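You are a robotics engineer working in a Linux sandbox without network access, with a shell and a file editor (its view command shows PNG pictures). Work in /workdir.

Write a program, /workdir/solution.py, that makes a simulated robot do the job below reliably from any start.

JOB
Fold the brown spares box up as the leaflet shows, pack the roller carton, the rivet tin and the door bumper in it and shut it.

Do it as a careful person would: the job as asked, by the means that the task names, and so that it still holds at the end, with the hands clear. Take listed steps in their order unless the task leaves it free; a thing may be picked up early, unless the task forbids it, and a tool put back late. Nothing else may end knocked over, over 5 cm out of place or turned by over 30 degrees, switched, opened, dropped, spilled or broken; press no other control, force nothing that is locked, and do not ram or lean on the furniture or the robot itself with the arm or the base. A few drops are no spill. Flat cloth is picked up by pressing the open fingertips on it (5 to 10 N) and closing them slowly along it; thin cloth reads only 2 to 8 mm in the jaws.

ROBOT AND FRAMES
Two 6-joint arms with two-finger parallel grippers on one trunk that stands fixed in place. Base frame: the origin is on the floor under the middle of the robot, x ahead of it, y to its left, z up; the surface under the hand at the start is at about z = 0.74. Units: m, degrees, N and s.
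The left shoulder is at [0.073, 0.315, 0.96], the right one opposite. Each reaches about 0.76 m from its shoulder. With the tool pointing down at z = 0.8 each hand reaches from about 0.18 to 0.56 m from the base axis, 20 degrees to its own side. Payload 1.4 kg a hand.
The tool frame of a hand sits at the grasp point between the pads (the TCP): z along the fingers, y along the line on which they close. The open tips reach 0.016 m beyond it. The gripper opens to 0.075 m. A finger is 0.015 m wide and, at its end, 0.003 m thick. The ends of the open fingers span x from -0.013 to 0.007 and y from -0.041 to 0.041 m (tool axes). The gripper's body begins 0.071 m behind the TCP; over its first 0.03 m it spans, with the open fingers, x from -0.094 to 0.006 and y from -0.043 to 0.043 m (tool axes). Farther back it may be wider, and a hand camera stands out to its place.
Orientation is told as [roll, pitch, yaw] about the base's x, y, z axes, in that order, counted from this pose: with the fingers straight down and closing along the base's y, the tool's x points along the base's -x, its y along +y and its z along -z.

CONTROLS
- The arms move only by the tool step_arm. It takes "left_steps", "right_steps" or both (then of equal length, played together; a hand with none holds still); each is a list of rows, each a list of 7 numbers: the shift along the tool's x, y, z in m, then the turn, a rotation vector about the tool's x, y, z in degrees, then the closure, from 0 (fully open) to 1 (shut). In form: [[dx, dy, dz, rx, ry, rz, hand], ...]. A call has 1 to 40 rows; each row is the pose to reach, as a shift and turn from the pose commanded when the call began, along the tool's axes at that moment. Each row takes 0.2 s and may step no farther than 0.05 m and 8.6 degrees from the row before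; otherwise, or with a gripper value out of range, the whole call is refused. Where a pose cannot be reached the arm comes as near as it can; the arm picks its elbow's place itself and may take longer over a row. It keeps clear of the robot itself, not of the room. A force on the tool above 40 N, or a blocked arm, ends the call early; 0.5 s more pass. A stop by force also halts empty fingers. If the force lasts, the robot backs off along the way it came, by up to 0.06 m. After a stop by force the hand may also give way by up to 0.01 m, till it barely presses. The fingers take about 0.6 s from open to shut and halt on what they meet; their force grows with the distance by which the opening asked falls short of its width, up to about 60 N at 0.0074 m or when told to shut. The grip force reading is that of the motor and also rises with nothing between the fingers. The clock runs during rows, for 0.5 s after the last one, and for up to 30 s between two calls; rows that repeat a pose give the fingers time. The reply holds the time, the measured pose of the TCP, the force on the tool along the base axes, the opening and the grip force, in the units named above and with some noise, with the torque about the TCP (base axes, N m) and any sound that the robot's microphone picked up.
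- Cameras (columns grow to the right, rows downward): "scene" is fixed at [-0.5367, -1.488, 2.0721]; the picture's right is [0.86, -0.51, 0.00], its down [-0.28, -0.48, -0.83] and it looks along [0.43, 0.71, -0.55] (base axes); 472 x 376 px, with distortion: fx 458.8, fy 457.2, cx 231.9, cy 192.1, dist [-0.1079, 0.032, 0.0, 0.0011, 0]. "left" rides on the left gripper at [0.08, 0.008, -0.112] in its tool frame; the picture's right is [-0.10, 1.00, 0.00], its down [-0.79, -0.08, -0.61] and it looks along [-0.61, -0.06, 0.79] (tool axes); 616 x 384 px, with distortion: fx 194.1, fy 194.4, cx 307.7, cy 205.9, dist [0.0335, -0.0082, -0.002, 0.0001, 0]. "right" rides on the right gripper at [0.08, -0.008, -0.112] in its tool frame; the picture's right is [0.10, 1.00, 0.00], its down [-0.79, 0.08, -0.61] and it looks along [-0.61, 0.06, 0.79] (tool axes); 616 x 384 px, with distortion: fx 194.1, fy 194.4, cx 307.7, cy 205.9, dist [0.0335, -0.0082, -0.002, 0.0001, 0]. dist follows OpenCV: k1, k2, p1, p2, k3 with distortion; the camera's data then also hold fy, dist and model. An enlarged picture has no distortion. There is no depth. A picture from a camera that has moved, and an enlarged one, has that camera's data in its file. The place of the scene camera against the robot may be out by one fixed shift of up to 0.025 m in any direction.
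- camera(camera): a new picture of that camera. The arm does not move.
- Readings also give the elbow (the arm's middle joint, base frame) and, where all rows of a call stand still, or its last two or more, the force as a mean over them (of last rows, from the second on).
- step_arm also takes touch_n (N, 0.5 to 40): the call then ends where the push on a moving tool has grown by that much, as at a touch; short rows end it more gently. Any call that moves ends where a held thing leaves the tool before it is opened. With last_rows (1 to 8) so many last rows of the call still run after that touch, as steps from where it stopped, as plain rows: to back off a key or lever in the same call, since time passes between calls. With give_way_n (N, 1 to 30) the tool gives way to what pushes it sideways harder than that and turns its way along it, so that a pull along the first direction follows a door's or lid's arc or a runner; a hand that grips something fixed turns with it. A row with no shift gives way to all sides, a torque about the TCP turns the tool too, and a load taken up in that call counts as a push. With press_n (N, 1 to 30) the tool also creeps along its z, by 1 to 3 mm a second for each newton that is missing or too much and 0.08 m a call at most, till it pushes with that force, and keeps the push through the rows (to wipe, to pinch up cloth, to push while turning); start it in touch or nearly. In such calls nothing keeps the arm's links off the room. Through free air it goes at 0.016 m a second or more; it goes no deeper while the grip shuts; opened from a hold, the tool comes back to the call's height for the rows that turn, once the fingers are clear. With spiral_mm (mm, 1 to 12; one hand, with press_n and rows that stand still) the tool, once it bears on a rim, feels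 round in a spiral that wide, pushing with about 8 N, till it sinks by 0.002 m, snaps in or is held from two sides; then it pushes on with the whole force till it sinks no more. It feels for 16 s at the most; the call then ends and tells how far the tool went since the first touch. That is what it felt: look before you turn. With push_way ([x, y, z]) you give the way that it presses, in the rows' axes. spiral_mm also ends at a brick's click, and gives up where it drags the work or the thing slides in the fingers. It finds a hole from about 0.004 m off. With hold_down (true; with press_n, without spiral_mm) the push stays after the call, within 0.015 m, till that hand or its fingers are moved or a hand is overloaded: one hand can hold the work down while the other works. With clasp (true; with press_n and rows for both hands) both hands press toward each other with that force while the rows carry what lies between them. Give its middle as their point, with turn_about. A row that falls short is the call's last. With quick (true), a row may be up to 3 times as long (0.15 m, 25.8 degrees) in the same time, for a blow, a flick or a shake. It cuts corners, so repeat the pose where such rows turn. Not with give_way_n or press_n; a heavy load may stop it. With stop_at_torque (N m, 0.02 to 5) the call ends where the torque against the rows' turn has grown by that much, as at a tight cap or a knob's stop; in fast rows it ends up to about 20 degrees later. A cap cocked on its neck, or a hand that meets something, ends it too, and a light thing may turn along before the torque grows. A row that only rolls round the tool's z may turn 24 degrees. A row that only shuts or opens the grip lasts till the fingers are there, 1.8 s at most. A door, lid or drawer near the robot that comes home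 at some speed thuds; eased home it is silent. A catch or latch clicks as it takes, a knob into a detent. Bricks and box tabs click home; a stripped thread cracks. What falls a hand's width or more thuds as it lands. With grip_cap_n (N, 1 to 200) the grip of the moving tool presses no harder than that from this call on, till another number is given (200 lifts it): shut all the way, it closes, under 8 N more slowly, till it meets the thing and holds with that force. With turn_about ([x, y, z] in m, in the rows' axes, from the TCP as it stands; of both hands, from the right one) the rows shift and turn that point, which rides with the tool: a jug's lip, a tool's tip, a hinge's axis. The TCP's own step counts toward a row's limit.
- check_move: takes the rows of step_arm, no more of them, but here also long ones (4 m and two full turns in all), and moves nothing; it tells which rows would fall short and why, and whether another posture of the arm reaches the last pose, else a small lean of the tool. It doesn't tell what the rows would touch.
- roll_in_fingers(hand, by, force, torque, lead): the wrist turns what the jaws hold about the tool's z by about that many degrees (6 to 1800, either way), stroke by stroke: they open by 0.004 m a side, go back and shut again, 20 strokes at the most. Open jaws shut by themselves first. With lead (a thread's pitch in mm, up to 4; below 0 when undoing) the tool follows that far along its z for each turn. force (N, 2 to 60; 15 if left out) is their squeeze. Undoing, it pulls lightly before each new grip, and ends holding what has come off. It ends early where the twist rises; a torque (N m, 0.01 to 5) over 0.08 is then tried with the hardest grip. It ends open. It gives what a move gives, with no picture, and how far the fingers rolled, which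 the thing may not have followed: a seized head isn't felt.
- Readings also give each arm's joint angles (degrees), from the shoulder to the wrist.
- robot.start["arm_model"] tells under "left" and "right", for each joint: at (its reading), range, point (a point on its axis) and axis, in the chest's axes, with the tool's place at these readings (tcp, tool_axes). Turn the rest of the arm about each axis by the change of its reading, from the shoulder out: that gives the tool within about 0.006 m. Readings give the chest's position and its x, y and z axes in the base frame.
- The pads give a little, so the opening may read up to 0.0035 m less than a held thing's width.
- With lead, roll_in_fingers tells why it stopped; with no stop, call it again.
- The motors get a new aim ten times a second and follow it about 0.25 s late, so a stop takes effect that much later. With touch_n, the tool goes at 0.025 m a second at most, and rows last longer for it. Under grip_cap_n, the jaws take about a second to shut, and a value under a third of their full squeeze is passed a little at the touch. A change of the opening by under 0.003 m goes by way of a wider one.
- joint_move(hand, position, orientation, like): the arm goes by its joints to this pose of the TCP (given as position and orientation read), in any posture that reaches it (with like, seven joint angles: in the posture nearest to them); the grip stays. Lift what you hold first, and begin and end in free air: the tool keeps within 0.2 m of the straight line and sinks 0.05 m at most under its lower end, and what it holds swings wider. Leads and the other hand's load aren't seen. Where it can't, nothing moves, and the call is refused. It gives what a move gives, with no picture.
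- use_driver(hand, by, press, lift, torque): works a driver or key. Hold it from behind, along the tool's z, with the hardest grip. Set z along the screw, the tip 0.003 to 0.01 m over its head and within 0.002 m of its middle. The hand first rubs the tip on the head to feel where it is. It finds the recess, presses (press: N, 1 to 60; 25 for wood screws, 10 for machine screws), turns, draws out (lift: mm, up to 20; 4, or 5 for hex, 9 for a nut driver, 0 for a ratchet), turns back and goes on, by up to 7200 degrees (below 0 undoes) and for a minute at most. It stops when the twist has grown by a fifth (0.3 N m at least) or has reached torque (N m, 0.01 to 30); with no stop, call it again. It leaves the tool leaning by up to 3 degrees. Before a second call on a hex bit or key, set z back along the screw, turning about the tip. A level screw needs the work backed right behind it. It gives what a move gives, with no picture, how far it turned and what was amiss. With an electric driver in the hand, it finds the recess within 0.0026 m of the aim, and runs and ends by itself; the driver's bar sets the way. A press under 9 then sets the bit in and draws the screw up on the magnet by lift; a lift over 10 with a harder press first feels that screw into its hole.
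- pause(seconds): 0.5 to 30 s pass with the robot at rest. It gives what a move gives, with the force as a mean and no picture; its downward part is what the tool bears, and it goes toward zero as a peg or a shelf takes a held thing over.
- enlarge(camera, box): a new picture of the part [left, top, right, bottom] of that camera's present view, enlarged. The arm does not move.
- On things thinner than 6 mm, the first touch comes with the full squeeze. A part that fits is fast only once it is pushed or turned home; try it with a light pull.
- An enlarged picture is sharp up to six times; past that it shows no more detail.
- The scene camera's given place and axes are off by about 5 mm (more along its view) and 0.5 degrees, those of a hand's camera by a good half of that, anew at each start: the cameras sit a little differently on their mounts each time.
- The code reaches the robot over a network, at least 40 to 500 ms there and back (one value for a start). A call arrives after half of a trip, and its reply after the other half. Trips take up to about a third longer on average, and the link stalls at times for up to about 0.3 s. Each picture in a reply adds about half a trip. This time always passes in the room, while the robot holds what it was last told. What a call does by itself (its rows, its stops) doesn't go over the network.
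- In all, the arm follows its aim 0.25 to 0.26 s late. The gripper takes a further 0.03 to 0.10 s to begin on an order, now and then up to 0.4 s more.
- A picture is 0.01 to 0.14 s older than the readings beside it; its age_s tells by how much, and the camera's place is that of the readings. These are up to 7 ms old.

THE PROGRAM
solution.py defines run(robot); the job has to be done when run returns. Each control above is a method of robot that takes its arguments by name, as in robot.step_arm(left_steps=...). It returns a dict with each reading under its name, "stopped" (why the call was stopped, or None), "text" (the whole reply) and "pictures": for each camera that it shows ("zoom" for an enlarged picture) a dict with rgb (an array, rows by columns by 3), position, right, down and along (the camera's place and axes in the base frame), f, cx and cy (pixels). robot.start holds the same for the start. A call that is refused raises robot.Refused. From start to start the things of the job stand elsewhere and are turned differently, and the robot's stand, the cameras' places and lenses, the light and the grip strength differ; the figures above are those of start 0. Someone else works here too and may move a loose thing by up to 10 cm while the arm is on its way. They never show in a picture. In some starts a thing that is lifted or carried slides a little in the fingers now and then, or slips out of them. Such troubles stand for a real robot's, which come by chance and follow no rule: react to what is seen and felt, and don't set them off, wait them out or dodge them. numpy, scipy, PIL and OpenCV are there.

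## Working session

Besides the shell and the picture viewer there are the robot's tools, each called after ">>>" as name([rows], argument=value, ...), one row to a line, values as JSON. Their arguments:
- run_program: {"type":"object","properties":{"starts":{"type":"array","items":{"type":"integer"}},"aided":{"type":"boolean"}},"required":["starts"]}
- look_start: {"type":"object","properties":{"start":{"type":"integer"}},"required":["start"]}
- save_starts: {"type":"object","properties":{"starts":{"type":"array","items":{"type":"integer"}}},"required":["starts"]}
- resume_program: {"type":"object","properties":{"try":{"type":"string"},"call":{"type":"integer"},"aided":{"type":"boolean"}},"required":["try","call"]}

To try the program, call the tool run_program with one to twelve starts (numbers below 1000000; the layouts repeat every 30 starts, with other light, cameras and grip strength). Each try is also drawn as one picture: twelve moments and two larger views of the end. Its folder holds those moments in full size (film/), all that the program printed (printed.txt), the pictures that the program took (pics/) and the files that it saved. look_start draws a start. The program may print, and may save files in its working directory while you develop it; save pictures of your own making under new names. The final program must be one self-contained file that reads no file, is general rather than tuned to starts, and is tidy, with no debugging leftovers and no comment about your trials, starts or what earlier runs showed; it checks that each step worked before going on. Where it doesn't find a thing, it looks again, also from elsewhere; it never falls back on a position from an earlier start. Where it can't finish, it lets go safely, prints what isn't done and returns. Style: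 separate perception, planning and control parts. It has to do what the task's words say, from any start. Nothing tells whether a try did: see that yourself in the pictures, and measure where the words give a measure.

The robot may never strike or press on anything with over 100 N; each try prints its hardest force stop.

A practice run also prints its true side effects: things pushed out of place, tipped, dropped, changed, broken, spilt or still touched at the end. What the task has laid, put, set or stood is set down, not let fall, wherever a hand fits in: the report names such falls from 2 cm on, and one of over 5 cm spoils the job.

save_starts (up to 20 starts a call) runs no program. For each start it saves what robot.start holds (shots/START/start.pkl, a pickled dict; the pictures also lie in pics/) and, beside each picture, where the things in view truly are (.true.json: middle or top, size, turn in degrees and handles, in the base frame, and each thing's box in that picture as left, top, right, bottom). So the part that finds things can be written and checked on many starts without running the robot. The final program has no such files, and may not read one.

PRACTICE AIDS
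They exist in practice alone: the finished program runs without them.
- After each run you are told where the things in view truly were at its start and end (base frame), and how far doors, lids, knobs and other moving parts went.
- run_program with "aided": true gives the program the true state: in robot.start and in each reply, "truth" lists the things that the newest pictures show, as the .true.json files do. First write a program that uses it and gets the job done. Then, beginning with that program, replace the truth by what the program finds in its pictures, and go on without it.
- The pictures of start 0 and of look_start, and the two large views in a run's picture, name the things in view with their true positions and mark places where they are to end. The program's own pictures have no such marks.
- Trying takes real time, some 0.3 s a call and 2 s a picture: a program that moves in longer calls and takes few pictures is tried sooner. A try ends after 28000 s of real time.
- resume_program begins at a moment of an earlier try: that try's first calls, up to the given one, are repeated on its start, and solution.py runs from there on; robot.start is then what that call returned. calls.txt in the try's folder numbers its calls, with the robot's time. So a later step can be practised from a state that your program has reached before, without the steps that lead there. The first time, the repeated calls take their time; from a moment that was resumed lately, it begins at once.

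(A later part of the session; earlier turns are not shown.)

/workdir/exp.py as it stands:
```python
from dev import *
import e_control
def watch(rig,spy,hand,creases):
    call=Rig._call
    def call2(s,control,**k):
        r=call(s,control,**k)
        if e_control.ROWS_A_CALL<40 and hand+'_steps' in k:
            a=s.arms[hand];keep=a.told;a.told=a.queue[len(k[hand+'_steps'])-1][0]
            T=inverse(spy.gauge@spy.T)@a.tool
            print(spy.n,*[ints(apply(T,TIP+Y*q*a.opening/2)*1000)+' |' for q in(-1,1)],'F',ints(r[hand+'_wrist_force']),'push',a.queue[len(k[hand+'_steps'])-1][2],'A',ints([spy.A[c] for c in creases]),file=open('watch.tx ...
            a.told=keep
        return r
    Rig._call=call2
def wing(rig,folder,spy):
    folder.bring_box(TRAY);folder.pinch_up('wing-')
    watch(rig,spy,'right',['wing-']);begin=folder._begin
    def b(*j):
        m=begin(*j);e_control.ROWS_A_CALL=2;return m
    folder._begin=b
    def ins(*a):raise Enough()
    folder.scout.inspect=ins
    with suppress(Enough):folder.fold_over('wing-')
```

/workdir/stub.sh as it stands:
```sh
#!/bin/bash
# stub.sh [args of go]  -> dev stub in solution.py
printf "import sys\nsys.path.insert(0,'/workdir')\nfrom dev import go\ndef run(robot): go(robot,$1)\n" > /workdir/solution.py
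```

```bash
cd /workdir && (python dry.py 2 10 > d1.txt 2>&1 & python dry.py 17 23 > d2.txt 2>&1; wait); cat d1.txt d2.txt; ./stub.sh "tries=2"
```

```text
2 cpu 36 s 644 calls 268 pics 138 {'sliding the box': 5} {' the side-:plat l': 15, 'ng the lid:joint l': 13}
10 cpu 52 s 623 calls 273 pics 141 {'sliding the box': 6} {}
17 cpu 37 s 641 calls 266 pics 138 {'sliding the box': 5} {}
23 cpu 52 s 637 calls 282 pics 147 {'sliding the box': 7} {' the side-:plat l': 8}
```

>>> run_program(starts=[16,17,20,21,22,26,28,29,2,15,6,10], aided=true)

```text
start 16: the program ran to its end; ended at 698 s after 270 calls; force stops 1, the hardest at 40 N; side effects: none; picture: runs/075_start16/film.png
truly, at the start (base frame, m): brown spares box middle [0.43, -0.068, 0.741], turned 171.0 degrees; roller carton middle [0.306, 0.211, 0.751], turned 154.0 degrees; brown spares box inside top [0.43, -0.069, 0.743], turned 171.0 degrees; rivet tin middle [0.503, 0.262, 0.75], turned 134.0 degrees; door bumper middle [0.293, -0.453, 0.75], turned 180.0 degrees; brown spares box right front ear middle [0.329, 0.052, 0.741], turned to -0.0 degrees (shut 90.0, open 0.0); brown spares box right back ear middle [0.298, -0.151, 0.741], turned to 0.0 degrees (shut 90.0, open 0.0); brown spares box inner wall middle [0.455, 0.093, 0.741], turned to -0.0 degrees (shut 90.0, open 0.0); brown spares box wall top middle [0.451, 0.064, 0.741], turned to -0.0 degrees (shut 90.0, open 0.0); brown spares box front wall middle [0.446, 0.034, 0.741], turned to -0.0 degrees (shut 90.0, open 0.0); brown spares box right side middle [0.313, -0.05, 0.741], turned to 0.0 degrees (shut 90.0, open 0.0); brown spares box back wall middle [0.414, -0.17, 0.741], turned to -0.0 degrees (shut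 90.0, open 0.0); brown spares box right lid wing middle [0.293, -0.253, 0.741], turned to 0.0 degrees (shut 90.0, open 0.0); brown spares box lid middle [0.399, -0.267, 0.741], turned to 0.0 degrees (shut 90.0, open 0.0); brown spares box left back ear middle [0.531, -0.187, 0.741], turned to 0.0 degrees (shut 90.0, open 0.0); brown spares box lid flap middle [0.385, -0.359, 0.741], turned to 0.0 degrees (shut 90.0, open 0.0)
truly, at the end (base frame, m): brown spares box middle [0.372, -0.009, 0.741], turned 180.0 degrees; roller carton middle [0.393, 0.287, 0.751], turned -180.0 degrees; brown spares box inside top [0.372, -0.011, 0.743], turned 180.0 degrees; rivet tin middle [0.503, 0.262, 0.75], turned 134.0 degrees; door bumper middle [0.283, 0.258, 0.75], turned -89.0 degrees; brown spares box lid flap middle [0.371, -0.304, 0.742], turned to 1.2 degrees (shut 90.0, open 0.0); brown spares box lid middle [0.371, -0.21, 0.742], turned to -0.2 degrees (shut 90.0, open 0.0); brown spares box right lid wing middle [0.264, -0.213, 0.742], turned to 0.2 degrees (shut 90.0, open 0.0); brown spares box wall top middle [0.372, 0.102, 0.785], turned to 43.9 degrees (shut 90.0, open 0.0); brown spares box inner wall middle [0.372, 0.079, 0.8], turned to 59.7 degrees (shut 90.0, open 0.0); brown spares box left lid wing middle [0.478, -0.214, 0.742], turned to 0.3 degrees (shut 90.0, open 0.0); brown spares box right back ear middle [0.305, -0.084, 0.772], turned to 86.7 degrees (shut 90.0, open 0.0); brown spares box back wall middle [0.371, -0.112, 0.742], turned to 0.1 degrees (shut 90.0, open 0.0); brown spares box front wall middle [0.372, 0.085, 0.762], turned to 49.1 degrees (shut 90.0, open 0.0); brown spares box right front ear middle [0.305, 0.07, 0.772], turned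 to 79.4 degrees (shut 90.0, open 0.0); brown spares box left back ear middle [0.438, -0.084, 0.772], turned to 86.2 degrees (shut 90.0, open 0.0)
truly, parts that move: brown spares box right front ear turns from 90 (shut) to 0 (open) degrees: -0 at the start, -4.6 to 133.9 on the way, 79.4 at the end; brown spares box right back ear turns from 90 (shut) to 0 (open) degrees: 0 at the start, -4.6 to 151.4 on the way, 86.7 at the end; brown spares box inner wall turns from 90 (shut) to 0 (open) degrees: -0 at the start, -0 to 109.2 on the way, 59.7 at the end; brown spares box wall top turns from 90 (shut) to 0 (open) degrees: -0 at the start, -0.2 to 80.1 on the way, 43.9 at the end; brown spares box front wall turns from 90 (shut) to 0 (open) degrees: -0 at the start, -0.2 to 94.3 on the way, 49.1 at the end; brown spares box right side turns from 90 (shut) to 0 (open) degrees: 0 at the start, 0 to 136.9 on the way, 80.9 at the end; brown spares box back wall turns from 90 (shut) to 0 (open) degrees: -0 at the start, -1.2 to 0.2 on the way, 0.1 at the end; brown spares box right lid wing turns from 90 (shut) to 0 (open) degrees: 0 at the start, 0 to 0.2 on the way, 0.2 at the end
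lifting the edge of the inner: a move was cut short (stopped in row 10 (left hand): the force on the tool passed its limit at 40 N (the readings are from after the stop); the commanded pose is now the measured one)
locking the front wall: the finger slipped on the wall
STOPPED at 9 lock the front wall locking the front wall

start 17: the program ran to its end; ended at 1201 s after 413 calls; force stops 0; side effects: none; picture: runs/075_start17/film.png
truly, at the start (base frame, m): brown spares box middle [0.416, -0.154, 0.741], turned 163.0 degrees; roller carton middle [0.281, 0.073, 0.751], turned 54.0 degrees; brown spares box inside top [0.415, -0.155, 0.743], turned 163.0 degrees; rivet tin middle [0.369, 0.146, 0.75], turned 2.0 degrees; door bumper middle [0.327, -0.58, 0.75], turned 71.0 degrees; brown spares box right front ear middle [0.333, -0.021, 0.741], turned to -0.0 degrees (shut 90.0, open 0.0); brown spares box lid middle [0.357, -0.346, 0.741], turned to 0.0 degrees (shut 90.0, open 0.0); brown spares box lid flap middle [0.33, -0.435, 0.741], turned to 0.0 degrees (shut 90.0, open 0.0); brown spares box right side middle [0.303, -0.119, 0.741], turned to 0.0 degrees (shut 90.0, open 0.0); brown spares box right lid wing middle [0.254, -0.318, 0.741], turned to 0.0 degrees (shut 90.0, open 0.0); brown spares box back wall middle [0.386, -0.252, 0.741], turned to -0.0 degrees (shut 90.0, open 0.0); brown spares box left lid wing middle [0.459, -0.381, 0.741], turned to 0.0 degrees (shut 90.0, open 0.0); brown spares box wall top middle [0.455, -0.026, 0.741], turned to -0.0 degrees (shut 90.0, open 0.0); brown spares box inner wall middle [0.463, 0.002, 0.741], turned to -0.0 degrees (shut 90.0, open 0.0); brown spares box front wall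 middle [0.446, -0.055, 0.741], turned to -0.0 degrees (shut 90.0, open 0.0); brown spares box right back ear middle [0.273, -0.217, 0.741], turned to 0.0 degrees (shut 90.0, open 0.0)
truly, at the end (base frame, m): brown spares box middle [0.366, 0.076, 0.741], turned 179.0 degrees; brown spares box wall top middle [0.367, 0.149, 0.795], turned to 80.0 degrees (shut 90.0, open 0.0); brown spares box right front ear middle [0.304, 0.15, 0.768], turned to 89.6 degrees (shut 90.0, open 0.0); brown spares box front wall middle [0.367, 0.153, 0.768], turned to 89.6 degrees (shut 90.0, open 0.0); brown spares box inner wall middle [0.367, 0.146, 0.77], turned to 99.1 degrees (shut 90.0, open 0.0); brown spares box lid flap middle [0.367, 0.141, 0.767], turned to 85.3 degrees (shut 90.0, open 0.0); brown spares box lid middle [0.366, 0.069, 0.792], turned to 94.5 degrees (shut 90.0, open 0.0); brown spares box right side middle [0.274, 0.077, 0.768], turned to 89.7 degrees (shut 90.0, open 0.0); brown spares box right lid wing middle [0.28, 0.072, 0.771], turned to 92.8 degrees (shut 90.0, open 0.0); brown spares box left side middle [0.458, 0.075, 0.768], turned to 89.7 degrees (shut 90.0, open 0.0); grey care caddy middle [0.405, 0.491, 0.756], turned -90.0 degrees; leaflet middle [0.652, -0.199, 0.885], turned -90.0 degrees; brown spares box back wall middle [0.365, -0.002, 0.768], turned to 87.8 degrees (shut 90.0, open 0.0)
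truly, parts that move: brown spares box right front ear turns from 90 (shut) to 0 (open) degrees: -0 at the start, -1.9 to 134.3 on the way, 89.6 at the end; brown spares box lid turns from 90 (shut) to 0 (open) degrees: 0 at the start, -0.2 to 94.5 on the way, 94.5 at the end; brown spares box lid flap turns from 90 (shut) to 0 (open) degrees: 0 at the start, 0 to 113.5 on the way, 85.3 at the end; brown spares box right side turns from 90 (shut) to 0 (open) degrees: 0 at the start, 0 to 135.3 on the way, 89.7 at the end; brown spares box right lid wing turns from 90 (shut) to 0 (open) degrees: 0 at the start, 0 to 155.8 on the way, 92.8 at the end; brown spares box back wall turns from 90 (shut) to 0 (open) degrees: -0 at the start, -2.4 to 90.5 on the way, 87.8 at the end; brown spares box left lid wing turns from 90 (shut) to 0 (open) degrees: 0 at the start, 0 to 153.6 on the way, 91.1 at the end; brown spares box wall top turns from 90 (shut) to 0 (open) degrees: -0 at the start, -0 to 97.5 on the way, 80 at the end
finished 1178.4 front=89/90 top=74/80 inner=101/99 back=98/88 lid=80/94 flap=84/85 side+=87/90 front ear+=83/90 back ear+=87/90 wing+=89/91 side-=87/90 front ear-=84/90 back ear-=86/90 wing-=93/93

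start 20: the program ran to its end; ended at 1098 s after 403 calls; force stops 0; side effects: none; picture: runs/075_start20/film.png
truly, at the start (base frame, m): brown spares box middle [0.427, -0.011, 0.741], turned 170.0 degrees; roller carton middle [0.437, 0.292, 0.751], turned 117.0 degrees; brown spares box inside top [0.427, -0.013, 0.743], turned 170.0 degrees; rivet tin middle [0.338, 0.215, 0.75], turned 88.0 degrees; door bumper middle [0.522, -0.452, 0.75], turned -127.0 degrees; brown spares box right back ear middle [0.293, -0.092, 0.741], turned to 0.0 degrees (shut 90.0, open 0.0); brown spares box right lid wing middle [0.286, -0.194, 0.741], turned to 0.0 degrees (shut 90.0, open 0.0); brown spares box right front ear middle [0.329, 0.11, 0.741], turned to -0.0 degrees (shut 90.0, open 0.0); brown spares box inner wall middle [0.456, 0.149, 0.741], turned to -0.0 degrees (shut 90.0, open 0.0); brown spares box wall top middle [0.451, 0.12, 0.741], turned to -0.0 degrees (shut 90.0, open 0.0); brown spares box back wall middle [0.409, -0.113, 0.741], turned to -0.0 degrees (shut 90.0, open 0.0); brown spares box front wall middle [0.445, 0.09, 0.741], turned to -0.0 degrees (shut 90.0, open 0.0); brown spares box lid middle [0.392, -0.21, 0.741], turned to -0.0 degrees (shut 90.0, open 0.0); brown spares box right side middle [0.311, 0.009, 0.741], turned to -0.0 degrees (shut 90.0, open 0.0); brown spares box lid flap middle [0.376, -0.302, 0.741], turned to 0.0 degrees (shut 90.0, open 0.0); brown spares box left lid wing middle [0.497, -0.232, 0.741], turned to 0.0 degrees (shut 90.0, open 0.0)
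truly, at the end (base frame, m): brown spares box middle [0.384, 0.072, 0.741], turned 180.0 degrees; brown spares box wall top middle [0.384, 0.146, 0.795], turned to 80.9 degrees (shut 90.0, open 0.0); brown spares box front wall middle [0.384, 0.149, 0.768], turned to 89.5 degrees (shut 90.0, open 0.0); brown spares box inner wall middle [0.384, 0.142, 0.769], turned to 98.3 degrees (shut 90.0, open 0.0); brown spares box lid flap middle [0.384, 0.137, 0.769], turned to 86.0 degrees (shut 90.0, open 0.0); brown spares box lid middle [0.384, 0.065, 0.793], turned to 93.8 degrees (shut 90.0, open 0.0); brown spares box right lid wing middle [0.298, 0.068, 0.772], turned to 92.5 degrees (shut 90.0, open 0.0); brown spares box right side middle [0.292, 0.072, 0.768], turned to 89.6 degrees (shut 90.0, open 0.0); brown spares box left side middle [0.476, 0.072, 0.768], turned to 89.6 degrees (shut 90.0, open 0.0); brown spares box back wall middle [0.384, -0.006, 0.768], turned to 87.7 degrees (shut 90.0, open 0.0); grey care caddy middle [0.455, 0.591, 0.756], turned -90.0 degrees
truly, parts that move: brown spares box right back ear turns from 90 (shut) to 0 (open) degrees: 0 at the start, -1.2 to 151.2 on the way, 89.5 at the end; brown spares box right lid wing turns from 90 (shut) to 0 (open) degrees: 0 at the start, 0 to 155.5 on the way, 92.5 at the end; brown spares box right front ear turns from 90 (shut) to 0 (open) degrees: -0 at the start, -1.2 to 134.3 on the way, 89.6 at the end; brown spares box inner wall turns from 90 (shut) to 0 (open) degrees: -0 at the start, -0 to 107.7 on the way, 98.3 at the end; brown spares box wall top turns from 90 (shut) to 0 (open) degrees: -0 at the start, -0 to 97.7 on the way, 80.9 at the end; brown spares box back wall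 turns from 90 (shut) to 0 (open) degrees: -0 at the start, -0.9 to 90.5 on the way, 87.7 at the end; brown spares box front wall turns from 90 (shut) to 0 (open) degrees: -0 at the start, -0.2 to 94.6 on the way, 89.5 at the end; brown spares box lid turns from 90 (shut) to 0 (open) degrees: -0 at the start, -0.3 to 93.8 on the way, 93.8 at the end
   resumed after stopped in row 22 (left hand): the held thing left the tool; the commanded pose is now the measured one
packing the door bumper: a move was cut short (stopped in row 15 (left hand): the held thing left the tool; the commanded pose is now the measured one)
finished 1078.0 front=90/90 top=78/81 inner=95/98 back=98/88 lid=80/94 flap=85/86 side+=87/90 front ear+=84/90 back ear+=87/90 wing+=90/92 side-=87/90 front ear-=85/90 back ear-=86/90 wing-=92/92

start 21: the program ran to its end; ended at 1175 s after 410 calls; force stops 0; side effects: none; picture: runs/075_start21/film.png
truly, at the start (base frame, m): brown spares box middle [0.451, -0.051, 0.741], turned 179.0 degrees; roller carton middle [0.547, 0.227, 0.751], turned -30.0 degrees; brown spares box inside top [0.451, -0.052, 0.743], turned 179.0 degrees; rivet tin middle [0.37, 0.223, 0.75], turned 114.0 degrees; door bumper middle [0.461, -0.438, 0.75], turned 27.0 degrees; brown spares box right back ear middle [0.332, -0.152, 0.741], turned to 0.0 degrees (shut 90.0, open 0.0); brown spares box right front ear middle [0.334, 0.053, 0.741], turned to -0.0 degrees (shut 90.0, open 0.0); brown spares box right side middle [0.333, -0.049, 0.741], turned to 0.0 degrees (shut 90.0, open 0.0); brown spares box wall top middle [0.453, 0.083, 0.741], turned to -0.0 degrees (shut 90.0, open 0.0); brown spares box inner wall middle [0.453, 0.112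, 0.741], turned to -0.0 degrees (shut 90.0, open 0.0); brown spares box right lid wing middle [0.342, -0.254, 0.741], turned to 0.0 degrees (shut 90.0, open 0.0); brown spares box front wall middle [0.452, 0.053, 0.741], turned to -0.0 degrees (shut 90.0, open 0.0); brown spares box back wall middle [0.45, -0.154, 0.741], turned to -0.0 degrees (shut 90.0, open 0.0); brown spares box lid middle [0.449, -0.252, 0.741], turned to 0.0 degrees (shut 90.0, open 0.0); brown spares box left front ear middle [0.57, 0.051, 0.741], turned to -0.0 degrees (shut 90.0, open 0.0); brown spares box lid flap middle [0.448, -0.345, 0.741], turned to 0.0 degrees (shut 90.0, open 0.0)
truly, at the end (base frame, m): brown spares box middle [0.386, 0.072, 0.741], turned 179.0 degrees; brown spares box wall top middle [0.386, 0.145, 0.795], turned to 81.4 degrees (shut 90.0, open 0.0); brown spares box front wall middle [0.386, 0.149, 0.768], turned to 89.5 degrees (shut 90.0, open 0.0); brown spares box inner wall middle [0.386, 0.141, 0.769], turned to 97.8 degrees (shut 90.0, open 0.0); brown spares box lid flap middle [0.386, 0.137, 0.77], turned to 86.5 degrees (shut 90.0, open 0.0); brown spares box lid middle [0.385, 0.065, 0.793], turned to 93.3 degrees (shut 90.0, open 0.0); brown spares box right lid wing middle [0.3, 0.069, 0.773], turned to 94.2 degrees (shut 90.0, open 0.0); brown spares box right side middle [0.294, 0.073, 0.768], turned to 89.5 degrees (shut 90.0, open 0.0); brown spares box left side middle [0.477, 0.071, 0.768], turned to 89.5 degrees (shut 90.0, open 0.0); brown spares box back wall middle [0.385, -0.006, 0.768], turned to 87.7 degrees (shut 90.0, open 0.0); grey care caddy middle [0.455, 0.591, 0.756], turned -90.0 degrees; leaflet middle [0.713, -0.11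, 0.885], turned -91.0 degrees
truly, parts that move: brown spares box right back ear turns from 90 (shut) to 0 (open) degrees: 0 at the start, -2.5 to 151.7 on the way, 89.5 at the end; brown spares box right front ear turns from 90 (shut) to 0 (open) degrees: -0 at the start, -2.5 to 134.3 on the way, 89.6 at the end; brown spares box right side turns from 90 (shut) to 0 (open) degrees: 0 at the start, 0 to 135.7 on the way, 89.5 at the end; brown spares box wall top turns from 90 (shut) to 0 (open) degrees: -0 at the start, -0.3 to 97.8 on the way, 81.4 at the end; brown spares box inner wall turns from 90 (shut) to 0 (open) degrees: -0 at the start, -0.2 to 105.1 on the way, 97.8 at the end; brown spares box right lid wing turns from 90 (shut) to 0 (open) degrees: 0 at the start, 0 to 158.2 on the way, 94.2 at the end; brown spares box front wall turns from 90 (shut) to 0 (open) degrees: -0 at the start, -0.2 to 93.9 on the way, 89.5 at the end; brown spares box back wall turns from 90 (shut) to 0 (open) degrees: -0 at the start, -0.6 to 90.5 on the way, 87.7 at the end
finished 1154.8 front=90/90 top=76/81 inner=99/98 back=97/88 lid=81/93 flap=84/86 side+=87/90 front ear+=84/90 back ear+=87/90 wing+=91/93 side-=88/90 front ear-=85/90 back ear-=89/90 wing-=94/94

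start 22: the program ran to its end; ended at 1081 s after 387 calls; force stops 0; side effects: none; picture: runs/075_start22/film.png
truly, at the start (base frame, m): brown spares box middle [0.473, -0.009, 0.741], turned 178.0 degrees; roller carton middle [0.45, 0.348, 0.751], turned 79.0 degrees; brown spares box inside top [0.472, -0.011, 0.743], turned 178.0 degrees; rivet tin middle [0.642, 0.382, 0.75], turned -172.0 degrees; door bumper middle [0.427, -0.397, 0.75], turned -164.0 degrees; brown spares box right back ear middle [0.351, -0.107, 0.741], turned to 0.0 degrees (shut 90.0, open 0.0); brown spares box right lid wing middle [0.358, -0.21, 0.741], turned to 0.0 degrees (shut 90.0, open 0.0); brown spares box right side middle [0.354, -0.005, 0.741], turned to 0.0 degrees (shut 90.0, open 0.0); brown spares box back wall middle [0.469, -0.112, 0.741], turned to -0.0 degrees (shut 90.0, open 0.0); brown spares box lid middle [0.466, -0.21, 0.741], turned to 0.0 degrees (shut 90.0, open 0.0); brown spares box right front ear middle [0.358, 0.098, 0.741], turned to -0.0 degrees (shut 90.0, open 0.0); brown spares box lid flap middle [0.462, -0.303, 0.741], turned to 0.0 degrees (shut 90.0, open 0.0); brown spares box left back ear middle [0.587, -0.115, 0.741], turned to 0.0 degrees (shut 90.0, open 0.0); brown spares box left lid wing middle [0.573, -0.217, 0.741], turned to 0.0 degrees (shut 90.0, open 0.0); brown spares box front wall middle [0.476, 0.094, 0.741], turned to -0.0 degrees (shut 90.0, open 0.0); brown spares box left side middle [0.591, -0.013, 0.741], turned to 0.0 degrees (shut 90.0, open 0.0)
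truly, at the end (base frame, m): brown spares box wall top middle [0.389, 0.152, 0.795], turned to 79.9 degrees (shut 90.0, open 0.0); brown spares box front wall middle [0.389, 0.155, 0.768], turned to 89.6 degrees (shut 90.0, open 0.0); brown spares box inner wall middle [0.389, 0.148, 0.77], turned to 99.2 degrees (shut 90.0, open 0.0); brown spares box lid flap middle [0.389, 0.143, 0.767], turned to 85.2 degrees (shut 90.0, open 0.0); brown spares box lid middle [0.39, 0.071, 0.792], turned to 94.6 degrees (shut 90.0, open 0.0); brown spares box right side middle [0.298, 0.077, 0.768], turned to 89.7 degrees (shut 90.0, open 0.0); brown spares box right lid wing middle [0.302, 0.072, 0.771], turned to 88.2 degrees (shut 90.0, open 0.0); brown spares box left lid wing middle [0.476, 0.075, 0.771], turned to 92.0 degrees (shut 90.0, open 0.0); brown spares box left side middle [0.482, 0.079, 0.768], turned to 89.7 degrees (shut 90.0, open 0.0); brown spares box back wall middle [0.391, 0.0, 0.768], turned to 87.8 degrees (shut 90.0, open 0.0); strike plunger middle [0.375, -0.645, 0.745], turned -87.0 degrees
truly, parts that move: brown spares box right back ear turns from 90 (shut) to 0 (open) degrees: 0 at the start, -4.2 to 150.9 on the way, 89.5 at the end; brown spares box right lid wing turns from 90 (shut) to 0 (open) degrees: 0 at the start, 0 to 148.5 on the way, 88.2 at the end; brown spares box right side turns from 90 (shut) to 0 (open) degrees: 0 at the start, 0 to 136.7 on the way, 89.7 at the end; brown spares box back wall turns from 90 (shut) to 0 (open) degrees: -0 at the start, -0.7 to 90.5 on the way, 87.8 at the end; brown spares box lid turns from 90 (shut) to 0 (open) degrees: 0 at the start, -0.3 to 94.6 on the way, 94.6 at the end; brown spares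 box right front ear turns from 90 (shut) to 0 (open) degrees: -0 at the start, -4.2 to 134.1 on the way, 89.6 at the end; brown spares box lid flap turns from 90 (shut) to 0 (open) degrees: 0 at the start, 0 to 109.8 on the way, 85.2 at the end; brown spares box left back ear turns from 90 (shut) to 0 (open) degrees: 0 at the start, -1.9 to 149.7 on the way, 89.5 at the end
finished 1058.5 front=89/90 top=76/80 inner=99/99 back=98/88 lid=90/95 flap=82/85 side+=87/90 front ear+=81/90 back ear+=86/90 wing+=90/92 side-=88/90 front ear-=85/90 back ear-=87/90 wing-=87/88

start 26: the program ran to its end; ended at 1120 s after 405 calls; force stops 0; side effects: none; picture: runs/075_start26/film.png
truly, at the start (base frame, m): brown spares box middle [0.314, -0.112, 0.741], turned 178.0 degrees; roller carton middle [0.38, 0.159, 0.751], turned 49.0 degrees; brown spares box inside top [0.314, -0.113, 0.743], turned 178.0 degrees; rivet tin middle [0.564, 0.236, 0.75], turned 179.0 degrees; door bumper middle [0.345, -0.556, 0.75], turned -97.0 degrees; brown spares box back wall middle [0.31, -0.215, 0.741], turned to -0.0 degrees (shut 90.0, open 0.0); brown spares box left back ear middle [0.428, -0.219, 0.741], turned to 0.0 degrees (shut 90.0, open 0.0); brown spares box lid middle [0.306, -0.313, 0.741], turned to 0.0 degrees (shut 90.0, open 0.0); brown spares box left side middle [0.432, -0.116, 0.741], turned to -0.0 degrees (shut 90.0, open 0.0); brown spares box left lid wing middle [0.413, -0.32, 0.741], turned to 0.0 degrees (shut 90.0, open 0.0); brown spares box right back ear middle [0.192, -0.21, 0.741], turned to 0.0 degrees (shut 90.0, open 0.0); brown spares box right side middle [0.196, -0.107, 0.741], turned to -0.0 degrees (shut 90.0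, open 0.0); brown spares box right lid wing middle [0.199, -0.312, 0.741], turned to 0.0 degrees (shut 90.0, open 0.0); leaflet middle [0.602, -0.123, 0.885], turned -91.0 degrees; brown spares box front wall middle [0.318, -0.009, 0.741], turned to -0.0 degrees (shut 90.0, open 0.0); grey care caddy middle [0.355, 0.541, 0.756], turned -90.0 degrees
truly, at the end (base frame, m): brown spares box middle [0.35, 0.075, 0.741], turned -179.0 degrees; brown spares box wall top middle [0.349, 0.149, 0.795], turned to 81.5 degrees (shut 90.0, open 0.0); brown spares box front wall middle [0.349, 0.152, 0.768], turned to 89.5 degrees (shut 90.0, open 0.0); brown spares box inner wall middle [0.349, 0.145, 0.769], turned to 97.7 degrees (shut 90.0, open 0.0); brown spares box right front ear middle [0.287, 0.148, 0.768], turned to 89.6 degrees (shut 90.0, open 0.0); brown spares box lid flap middle [0.349, 0.141, 0.766], turned to 86.4 degrees (shut 90.0, open 0.0); brown spares box lid middle [0.35, 0.069, 0.791], turned to 93.6 degrees (shut 90.0, open 0.0); brown spares box right lid wing middle [0.265, 0.071, 0.771], turned to 94.8 degrees (shut 90.0, open 0.0); brown spares box right side middle [0.258, 0.074, 0.768], turned to 89.6 degrees (shut 90.0, open 0.0); brown spares box left side middle [0.442, 0.076, 0.768], turned to 89.6 degrees (shut 90.0, open 0.0); leaflet middle [0.602, -0.123, 0.885], turned -91.0 degrees; brown spares box back wall middle [0.351, -0.002, 0.768], turned to 89.1 degrees (shut 90.0, open 0.0); grey care caddy middle [0.355, 0.541, 0.756], turned -90.0 degrees
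truly, parts that move: brown spares box back wall turns from 90 (shut) to 0 (open) degrees: -0 at the start, -0.8 to 90.5 on the way, 89.1 at the end; brown spares box left back ear turns from 90 (shut) to 0 (open) degrees: 0 at the start, -4.5 to 150.5 on the way, 89.6 at the end; brown spares box lid turns from 90 (shut) to 0 (open) degrees: 0 at the start, -0.3 to 93.6 on the way, 93.6 at the end; brown spares box left side turns from 90 (shut) to 0 (open) degrees: -0 at the start, -0 to 136.8 on the way, 89.6 at the end; brown spares box left lid wing turns from 90 (shut) to 0 (open) degrees: 0 at the start, 0 to 157.1 on the way, 93.2 at the end; brown spares box right back ear turns from 90 (shut) to 0 (open) degrees: 0 at the start, -4.6 to 151 on the way, 89.6 at the end; brown spares box right side turns from 90 (shut) to 0 (open) degrees: -0 at the start, -0 to 136.9 on the way, 89.6 at the end; brown spares box right lid wing turns from 90 (shut) to 0 (open) degrees: 0 at the start, 0 to 159.5 on the way, 94.8 at the end
finished 1095.4 front=90/90 top=87/82 inner=101/98 back=92/89 lid=84/94 flap=86/86 side+=88/90 front ear+=83/90 back ear+=86/90 wing+=92/93 side-=87/90 front ear-=84/90 back ear-=83/90 wing-=95/95

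start 28: the program ran to its end; ended at 1071 s after 428 calls; force stops 0; side effects: none; picture: runs/075_start28/film.png
truly, at the start (base frame, m): brown spares box middle [0.36, -0.114, 0.741], turned -176.0 degrees; roller carton middle [0.285, 0.165, 0.751], turned -125.0 degrees; brown spares box inside top [0.36, -0.116, 0.743], turned -176.0 degrees; rivet tin middle [0.395, 0.184, 0.75], turned 75.0 degrees; door bumper middle [0.532, -0.436, 0.75], turned -45.0 degrees; brown spares box right front ear middle [0.235, -0.021, 0.741], turned to -0.0 degrees (shut 90.0, open 0.0); brown spares box inner wall middle [0.348, 0.048, 0.741], turned to -0.0 degrees (shut 90.0, open 0.0); brown spares box wall top middle [0.35, 0.018, 0.741], turned to -0.0 degrees (shut 90.0, open 0.0); brown spares box right back ear middle [0.25, -0.226, 0.741], turned to 0.0 degrees (shut 90.0, open 0.0); brown spares box front wall middle [0.352, -0.012, 0.741], turned to -0.0 degrees (shut 90.0, open 0.0); brown spares box right side middle [0.242, -0.124, 0.741], turned to 0.0 degrees (shut 90.0, open 0.0); brown spares box back wall middle [0.368, -0.217, 0.741], turned to -0.0 degrees (shut 90.0, open 0.0); brown spares box right lid wing middle [0.269, -0.327, 0.741], turned to 0.0 degrees (shut 90.0, open 0.0); brown spares box lid middle [0.376, -0.315, 0.741], turned to 0.0 degrees (shut 90.0, open 0.0); brown spares box left front ear middle [0.47, -0.003, 0.741], turned to -0.0 degrees (shut 90.0, open 0.0); brown spares box left back ear middle [0.486, -0.208, 0.741], turned to 0.0 degrees (shut 90.0, open 0.0)
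truly, at the end (base frame, m): brown spares box wall top middle [0.347, 0.153, 0.795], turned to 79.9 degrees (shut 90.0, open 0.0); brown spares box front wall middle [0.347, 0.156, 0.768], turned to 89.6 degrees (shut 90.0, open 0.0); brown spares box inner wall middle [0.347, 0.149, 0.77], turned to 99.2 degrees (shut 90.0, open 0.0); brown spares box lid flap middle [0.347, 0.146, 0.766], turned to 87.3 degrees (shut 90.0, open 0.0); brown spares box lid middle [0.346, 0.074, 0.791], turned to 92.8 degrees (shut 90.0, open 0.0); brown spares box right lid wing middle [0.26, 0.077, 0.771], turned to 91.5 degrees (shut 90.0, open 0.0); brown spares box right side middle [0.255, 0.08, 0.768], turned to 89.5 degrees (shut 90.0, open 0.0); brown spares box left side middle [0.438, 0.079, 0.768], turned to 89.5 degrees (shut 90.0, open 0.0); grey care caddy middle [0.355, 0.491, 0.756], turned -90.0 degrees; leaflet middle [0.606, -0.135, 0.885], turned -93.0 degrees; brown spares box back wall middle [0.346, 0.003, 0.768], turned to 89.8 degrees (shut 90.0, open 0.0)
truly, parts that move: brown spares box right front ear turns from 90 (shut) to 0 (open) degrees: -0 at the start, -2 to 134.4 on the way, 89.6 at the end; brown spares box inner wall turns from 90 (shut) to 0 (open) degrees: -0 at the start, -0 to 108.3 on the way, 99.2 at the end; brown spares box wall top turns from 90 (shut) to 0 (open) degrees: -0 at the start, -0 to 97.4 on the way, 79.9 at the end; brown spares box right back ear turns from 90 (shut) to 0 (open) degrees: 0 at the start, -2 to 151.1 on the way, 89.6 at the end; brown spares box front wall turns from 90 (shut) to 0 (open) degrees: -0 at the start, -0.2 to 95.1 on the way, 89.6 at the end; brown spares box right side turns from 90 (shut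) to 0 (open) degrees: 0 at the start, 0 to 135.4 on the way, 89.5 at the end; brown spares box back wall turns from 90 (shut) to 0 (open) degrees: -0 at the start, -0.4 to 90.5 on the way, 89.8 at the end; brown spares box right lid wing turns from 90 (shut) to 0 (open) degrees: 0 at the start, 0 to 154.4 on the way, 91.5 at the end
   resumed after stopped in row 22 (left hand): the held thing left the tool; the commanded pose is now the measured one
finished 1051.6 front=90/90 top=99/80 inner=77/99 back=100/90 lid=78/93 flap=86/87 side+=88/90 front ear+=82/90 back ear+=86/90 wing+=88/90 side-=87/90 front ear-=85/90 back ear-=87/90 wing-=91/92

start 29: the program ran to its end; ended at 485 s after 229 calls; force stops 0; side effects: none; picture: runs/075_start29/film.png
truly, at the start (base frame, m): brown spares box middle [0.364, -0.069, 0.741], turned 173.0 degrees; roller carton middle [0.438, 0.257, 0.751], turned 17.0 degrees; brown spares box inside top [0.364, -0.07, 0.743], turned 173.0 degrees; rivet tin middle [0.244, 0.129, 0.75], turned -16.0 degrees; door bumper middle [0.317, -0.451, 0.75], turned 31.0 degrees; brown spares box back wall middle [0.351, -0.171, 0.741], turned to -0.0 degrees (shut 90.0, open 0.0); brown spares box lid middle [0.339, -0.268, 0.741], turned to 0.0 degrees (shut 90.0, open 0.0); brown spares box inner wall middle [0.385, 0.093, 0.741], turned to -0.0 degrees (shut 90.0, open 0.0); brown spares box right back ear middle [0.234, -0.155, 0.741], turned to 0.0 degrees (shut 90.0, open 0.0); brown spares box wall top middle [0.381, 0.064, 0.741], turned to -0.0 degrees (shut 90.0, open 0.0); brown spares box left back ear middle [0.469, -0.185, 0.741], turned to 0.0 degrees (shut 90.0, open 0.0); brown spares box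 right front ear middle [0.26, 0.048, 0.741], turned to -0.0 degrees (shut 90.0, open 0.0); brown spares box front wall middle [0.378, 0.034, 0.741], turned to -0.0 degrees (shut 90.0, open 0.0); brown spares box right lid wing middle [0.232, -0.258, 0.741], turned to 0.0 degrees (shut 90.0, open 0.0); brown spares box left lid wing middle [0.445, -0.285, 0.741], turned to 0.0 degrees (shut 90.0, open 0.0); brown spares box right side middle [0.247, -0.054, 0.741], turned to 0.0 degrees (shut 90.0, open 0.0)
truly, at the end (base frame, m): brown spares box middle [0.377, -0.033, 0.741], turned 178.0 degrees; roller carton middle [0.438, 0.257, 0.751], turned 17.0 degrees; brown spares box inside top [0.377, -0.035, 0.743], turned 178.0 degrees; rivet tin middle [0.351, 0.326, 0.75], turned -92.0 degrees; door bumper middle [0.526, 0.334, 0.75], turned -2.0 degrees; brown spares box lid flap middle [0.365, -0.327, 0.742], turned to 0.1 degrees (shut 90.0, open 0.0); brown spares box lid middle [0.369, -0.234, 0.742], turned to -0.0 degrees (shut 90.0, open 0.0); brown spares box right lid wing middle [0.262, -0.233, 0.742], turned to 0.1 degrees (shut 90.0, open 0.0); brown spares box left lid wing middle [0.476, -0.241, 0.742], turned to 0.1 degrees (shut 90.0, open 0.0); brown spares box back wall middle [0.373, -0.136, 0.742], turned to 0.0 degrees (shut 90.0, open 0.0); brown spares box inner wall middle [0.383, 0.129, 0.746], turned to 5.9 degrees (shut 90.0, open 0.0); brown spares box left back ear middle [0.469, -0.139, 0.768], turned to -1.2 degrees (shut 90.0, open 0.0); brown spares box right back ear middle [0.255, -0.131, 0.742], turned to 0.1 degrees (shut 90.0, open 0.0); brown spares box wall top middle [0.382, 0.1, 0.742], turned to 3.4 degrees (shut 90.0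, open 0.0); brown spares box front wall middle [0.381, 0.07, 0.742], turned to 0.0 degrees (shut 90.0, open 0.0); brown spares box right front ear middle [0.263, 0.074, 0.742], turned to 0.2 degrees (shut 90.0, open 0.0)
truly, parts that move: brown spares box back wall turns from 90 (shut) to 0 (open) degrees: -0 at the start, -0 to 0.2 on the way, 0 at the end; brown spares box lid turns from 90 (shut) to 0 (open) degrees: 0 at the start, -0.2 to 0 on the way, -0 at the end; brown spares box inner wall turns from 90 (shut) to 0 (open) degrees: -0 at the start, -0 to 24.2 on the way, 5.9 at the end; brown spares box right back ear turns from 90 (shut) to 0 (open) degrees: 0 at the start, 0 to 0.1 on the way, 0.1 at the end; brown spares box wall top turns from 90 (shut) to 0 (open) degrees: -0 at the start, -0 to 15.1 on the way, 3.4 at the end; brown spares box left back ear turns from 90 (shut) to 0 (open) degrees: 0 at the start, -3.7 to 0.2 on the way, -1.2 at the end; brown spares box right front ear turns from 90 (shut) to 0 (open) degrees: -0 at the start, -0 to 0.3 on the way, 0.2 at the end; brown spares box front wall turns from 90 (shut) to 0 (open) degrees: -0 at the start, -0.2 to 0.5 on the way, 0 at the end
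   strain [ 0.1 -0.9  2.  -0.7 -0.  -0. ]
moving the rivet tin aside: a move was cut short (left hand out of reach, approached as far as the arm can: row 4 (row 4: the arm would meet the robot's body; short by 0.013 m and 0.0 degrees))
moving the rivet tin aside: a move was cut short (left hand out of reach, approached as far as the arm can: row 3 (row 3: the arm would meet the robot's body; short by 0.017 m and 0.0 degrees))
lifting the edge of the side-: a move was cut short (left hand out of reach, approached as far as the arm can: row 9 (row 9: the arm would meet the robot's body; short by 0.015 m and 3.0 degrees))
lifting the edge of the side-: a move was cut short (left hand out of reach, approached as far as the arm can: row 8 (row 8: the arm would meet the robot's body; short by 0.011 m and 2.0 degrees))
lifting the edge of the side-: a move was cut short (left hand out of reach, approached as far as the arm can: row 8 (row 8: the arm would meet the robot's body; short by 0.011 m and 2.0 degrees))
lifting the edge of the side-: a move was cut short (left hand out of reach, approached as far as the arm can: row 8 (row 8: the arm would meet the robot's body; short by 0.01 m and 2.0 degrees))
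lifting the edge of the side-: a move was cut short (left hand out of reach, approached as far as the arm can: row 8 (row 8: the arm would meet the robot's body; short by 0.009 m and 2.0 degrees))
STOPPED at 4 fold the sides lifting the edge of the side-

start 2: the program ran to its end; ended at 1045 s after 421 calls; force stops 0; side effects: none; picture: runs/075_start2/film.png
truly, at the start (base frame, m): brown spares box middle [0.444, -0.064, 0.741], turned 172.0 degrees; roller carton middle [0.407, 0.222, 0.751], turned -109.0 degrees; brown spares box inside top [0.444, -0.066, 0.743], turned 172.0 degrees; rivet tin middle [0.665, 0.037, 0.75], turned 44.0 degrees; door bumper middle [0.418, -0.616, 0.75], turned 154.0 degrees; brown spares box right lid wing middle [0.309, -0.251, 0.741], turned to 0.0 degrees (shut 90.0, open 0.0); brown spares box right back ear middle [0.312, -0.149, 0.741], turned to 0.0 degrees (shut 90.0, open 0.0); brown spares box lid middle [0.415, -0.263, 0.741], turned to 0.0 degrees (shut 90.0, open 0.0); brown spares box back wall middle [0.429, -0.166, 0.741], turned to -0.0 degrees (shut 90.0, open 0.0); brown spares box right front ear middle [0.341, 0.054, 0.741], turned to -0.0 degrees (shut 90.0, open 0.0); brown spares box lid flap middle [0.402, -0.356, 0.741], turned to 0.0 degrees (shut 90.0, open 0.0); brown spares box right side middle [0.327, -0.047, 0.741], turned to 0.0 degrees (shut 90.0, open 0.0); brown spares box left lid wing middle [0.521, -0.282, 0.741], turned to 0.0 degrees (shut 90.0, open 0.0); brown spares box left back ear middle [0.546, -0.182, 0.741], turned to 0.0 degrees (shut 90.0, open 0.0); brown spares box front wall middle [0.458, 0.038, 0.741], turned to -0.0 degrees (shut 90.0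, open 0.0); brown spares box wall top middle [0.463, 0.068, 0.741], turned to -0.0 degrees (shut 90.0, open 0.0)
truly, at the end (base frame, m): brown spares box middle [0.387, 0.071, 0.741], turned -180.0 degrees; brown spares box wall top middle [0.387, 0.144, 0.795], turned to 80.9 degrees (shut 90.0, open 0.0); brown spares box front wall middle [0.387, 0.148, 0.768], turned to 89.5 degrees (shut 90.0, open 0.0); brown spares box inner wall middle [0.387, 0.141, 0.769], turned to 98.2 degrees (shut 90.0, open 0.0); brown spares box lid flap middle [0.387, 0.136, 0.769], turned to 86.2 degrees (shut 90.0, open 0.0); brown spares box lid middle [0.388, 0.064, 0.793], turned to 93.6 degrees (shut 90.0, open 0.0); brown spares box right lid wing middle [0.301, 0.066, 0.773], turned to 91.8 degrees (shut 90.0, open 0.0); brown spares box right side middle [0.296, 0.071, 0.768], turned to 89.5 degrees (shut 90.0, open 0.0); brown spares box left side middle [0.479, 0.071, 0.768], turned to 89.5 degrees (shut 90.0, open 0.0); grey care caddy middle [0.455, 0.491, 0.756], turned -90.0 degrees; brown spares box back wall middle [0.388, -0.007, 0.768], turned to 87.7 degrees (shut 90.0, open 0.0); leaflet middle [0.696, -0.268, 0.885], turned -93.0 degrees
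truly, parts that move: brown spares box right lid wing turns from 90 (shut) to 0 (open) degrees: 0 at the start, 0 to 154.8 on the way, 91.8 at the end; brown spares box right back ear turns from 90 (shut) to 0 (open) degrees: 0 at the start, -1.6 to 151.6 on the way, 89.5 at the end; brown spares box lid turns from 90 (shut) to 0 (open) degrees: 0 at the start, -0.2 to 93.6 on the way, 93.6 at the end; brown spares box back wall turns from 90 (shut) to 0 (open) degrees: -0 at the start, -0.6 to 90.5 on the way, 87.7 at the end; brown spares box right front ear turns from 90 (shut) to 0 (open) degrees: -0 at the start, -1.6 to 134.5 on the way, 89.6 at the end; brown spares box lid flap turns from 90 (shut) to 0 (open) degrees: 0 at the start, 0 to 114.6 on the way, 86.2 at the end; brown spares box right side turns from 90 (shut) to 0 (open) degrees: 0 at the start, 0 to 135.2 on the way, 89.5 at the end; brown spares box left lid wing turns from 90 (shut) to 0 (open) degrees: 0 at the start, 0 to 158.8 on the way, 93.7 at the end
packing the roller carton: a move was cut short (stopped in row 8 (left hand): the held thing left the tool; the commanded pose is now the measured one)
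packing the rivet tin: a move was cut short (stopped in row 11 (left hand): the held thing left the tool; the commanded pose is now the measured one)
finished 1021.6 front=90/90 top=81/81 inner=95/98 back=98/88 lid=81/94 flap=85/86 side+=87/90 front ear+=85/90 back ear+=85/90 wing+=92/94 side-=87/90 front ear-=85/90 back ear-=88/90 wing-=91/92

start 15: the program ran to its end; ended at 858 s after 361 calls; force stops 0; side effects: none; picture: runs/075_start15/film.png
truly, at the start (base frame, m): brown spares box middle [0.422, 0.076, 0.741], turned 168.0 degrees; roller carton middle [0.478, 0.392, 0.751], turned 85.0 degrees; brown spares box inside top [0.421, 0.075, 0.743], turned 168.0 degrees; rivet tin middle [0.345, 0.332, 0.75], turned 168.0 degrees; door bumper middle [0.3, -0.29, 0.75], turned 62.0 degrees; brown spares box right lid wing middle [0.273, -0.1, 0.741], turned to 0.0 degrees (shut 90.0, open 0.0); brown spares box right back ear middle [0.284, 0.002, 0.741], turned to 0.0 degrees (shut 90.0, open 0.0); brown spares box right front ear middle [0.329, 0.202, 0.741], turned to -0.0 degrees (shut 90.0, open 0.0); brown spares box inner wall middle [0.457, 0.235, 0.741], turned to -0.0 degrees (shut 90.0, open 0.0); brown spares box wall top middle [0.451, 0.206, 0.741], turned to -0.0 degrees (shut 90.0, open 0.0); brown spares box lid middle [0.378, -0.12, 0.741], turned to 0.0 degrees (shut 90.0, open 0.0); brown spares box back wall middle [0.399, -0.025, 0.741], turned to -0.0 degrees (shut 90.0, open 0.0); brown spares box front wall middle [0.444, 0.177, 0.741], turned to -0.0 degrees (shut 90.0, open 0.0); brown spares box right side middle [0.306, 0.102, 0.741], turned to 0.0 degrees (shut 90.0, open 0.0); brown spares box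 lid flap middle [0.358, -0.211, 0.741], turned to 0.0 degrees (shut 90.0, open 0.0); brown spares box left lid wing middle [0.482, -0.147, 0.741], turned to 0.0 degrees (shut 90.0, open 0.0)
truly, at the end (base frame, m): brown spares box middle [0.378, 0.071, 0.741], turned 180.0 degrees; roller carton middle [0.478, 0.392, 0.751], turned 85.0 degrees; brown spares box inside top [0.378, 0.069, 0.743], turned 180.0 degrees; rivet tin middle [0.345, 0.332, 0.75], turned 168.0 degrees; door bumper middle [0.371, 0.43, 0.75], turned -1.0 degrees; brown spares box lid flap middle [0.378, -0.195, 0.828], turned to 61.1 degrees (shut 90.0, open 0.0); brown spares box wall top middle [0.378, 0.144, 0.795], turned to 81.0 degrees (shut 90.0, open 0.0); brown spares box right lid wing middle [0.292, -0.12, 0.803], turned to 93.3 degrees (shut 90.0, open 0.0); brown spares box front wall middle [0.378, 0.147, 0.768], turned to 89.5 degrees (shut 90.0, open 0.0); brown spares box inner wall middle [0.378, 0.14, 0.769], turned to 98.2 degrees (shut 90.0, open 0.0); brown spares box lid middle [0.378, -0.124, 0.783], turned to -0.3 degrees (shut 90.0, open 0.0); brown spares box left lid wing middle [0.464, -0.12, 0.803], turned to 92.1 degrees (shut 90.0, open 0.0); brown spares box right side middle [0.286, 0.071, 0.768], turned to 88.7 degrees (shut 90.0, open 0.0); brown spares box left side middle [0.47, 0.071, 0.768], turned to 88.7 degrees (shut 90.0, open 0.0); brown spares box back wall middle [0.378, -0.031, 0.75], turned to 19.6 degrees (shut 90.0, open 0.0); brown spares box right back ear middle [0.315, -0.004, 0.769], turned to 87.4 degrees (shut 90.0, open 0.0)
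truly, parts that move: brown spares box right lid wing turns from 90 (shut) to 0 (open) degrees: 0 at the start, 0 to 157 on the way, 93.3 at the end; brown spares box right back ear turns from 90 (shut) to 0 (open) degrees: 0 at the start, -2.6 to 151.6 on the way, 87.4 at the end; brown spares box right front ear turns from 90 (shut) to 0 (open) degrees: -0 at the start, -2.6 to 134.3 on the way, 89.6 at the end; brown spares box inner wall turns from 90 (shut) to 0 (open) degrees: -0 at the start, -0 to 101.8 on the way, 98.2 at the end; brown spares box wall top turns from 90 (shut) to 0 (open) degrees: -0 at the start, -0 to 97 on the way, 81 at the end; brown spares box lid turns from 90 (shut) to 0 (open) degrees: 0 at the start, -0.3 to 11.2 on the way, -0.3 at the end; brown spares box back wall turns from 90 (shut) to 0 (open) degrees: -0 at the start, -0.7 to 19.6 on the way, 19.6 at the end; brown spares box front wall turns from 90 (shut) to 0 (open) degrees: -0 at the start, -0.2 to 94.6 on the way, 89.5 at the end
raising the back wall: the box is not as it was
raising the back wall: the box is not as it was
STOPPED at 13 raise the back wall raising the back wall

start 6: the program ran to its end; ended at 920 s after 377 calls; force stops 0; side effects: none; picture: runs/075_start6/film.png
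truly, at the start (base frame, m): brown spares box middle [0.34, 0.038, 0.741], turned -178.0 degrees; roller carton middle [0.311, 0.293, 0.751], turned 121.0 degrees; brown spares box inside top [0.34, 0.036, 0.743], turned -178.0 degrees; rivet tin middle [0.497, 0.269, 0.75], turned -47.0 degrees; door bumper middle [0.457, -0.359, 0.75], turned -63.0 degrees; brown spares box wall top middle [0.336, 0.171, 0.741], turned to -0.0 degrees (shut 90.0, open 0.0); brown spares box inner wall middle [0.335, 0.2, 0.741], turned to -0.0 degrees (shut 90.0, open 0.0); brown spares box back wall middle [0.344, -0.065, 0.741], turned to -0.0 degrees (shut 90.0, open 0.0); brown spares box front wall middle [0.337, 0.141, 0.741], turned to -0.0 degrees (shut 90.0, open 0.0); brown spares box lid middle [0.347, -0.163, 0.741], turned to 0.0 degrees (shut 90.0, open 0.0); brown spares box right back ear middle [0.226, -0.068, 0.741], turned to 0.0 degrees (shut 90.0, open 0.0); brown spares box right lid wing middle [0.24, -0.17, 0.741], turned to 0.0 degrees (shut 90.0, open 0.0); brown spares box left front ear middle [0.455, 0.144, 0.741], turned to -0.0 degrees (shut 90.0, open 0.0); brown spares box right front ear middle [0.219, 0.137, 0.741], turned to -0.0 degrees (shut 90.0, open 0.0); brown spares box left back ear middle [0.462, -0.061, 0.741], turned to 0.0 degrees (shut 90.0, open 0.0); brown spares box left lid wing middle [0.454, -0.163, 0.741], turned to 0.0 degrees (shut 90.0, open 0.0)
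truly, at the end (base frame, m): brown spares box middle [0.381, 0.071, 0.741], turned 179.0 degrees; brown spares box wall top middle [0.382, 0.144, 0.795], turned to 81.3 degrees (shut 90.0, open 0.0); brown spares box front wall middle [0.382, 0.147, 0.768], turned to 89.5 degrees (shut 90.0, open 0.0); brown spares box inner wall middle [0.382, 0.14, 0.769], turned to 97.8 degrees (shut 90.0, open 0.0); brown spares box lid flap middle [0.382, 0.136, 0.766], turned to 86.5 degrees (shut 90.0, open 0.0); brown spares box lid middle [0.381, 0.065, 0.791], turned to 93.6 degrees (shut 90.0, open 0.0); brown spares box right side middle [0.29, 0.071, 0.768], turned to 89.6 degrees (shut 90.0, open 0.0); brown spares box right lid wing middle [0.296, 0.068, 0.771], turned to 93.2 degrees (shut 90.0, open 0.0); brown spares box left side middle [0.473, 0.07, 0.768], turned to 89.6 degrees (shut 90.0, open 0.0); brown spares box back wall middle [0.381, -0.006, 0.768], turned to 89.1 degrees (shut 90.0, open 0.0); strike plunger middle [0.325, -0.645, 0.745], turned -87.0 degrees; leaflet middle [0.656, -0.029, 0.885], turned -91.0 degrees
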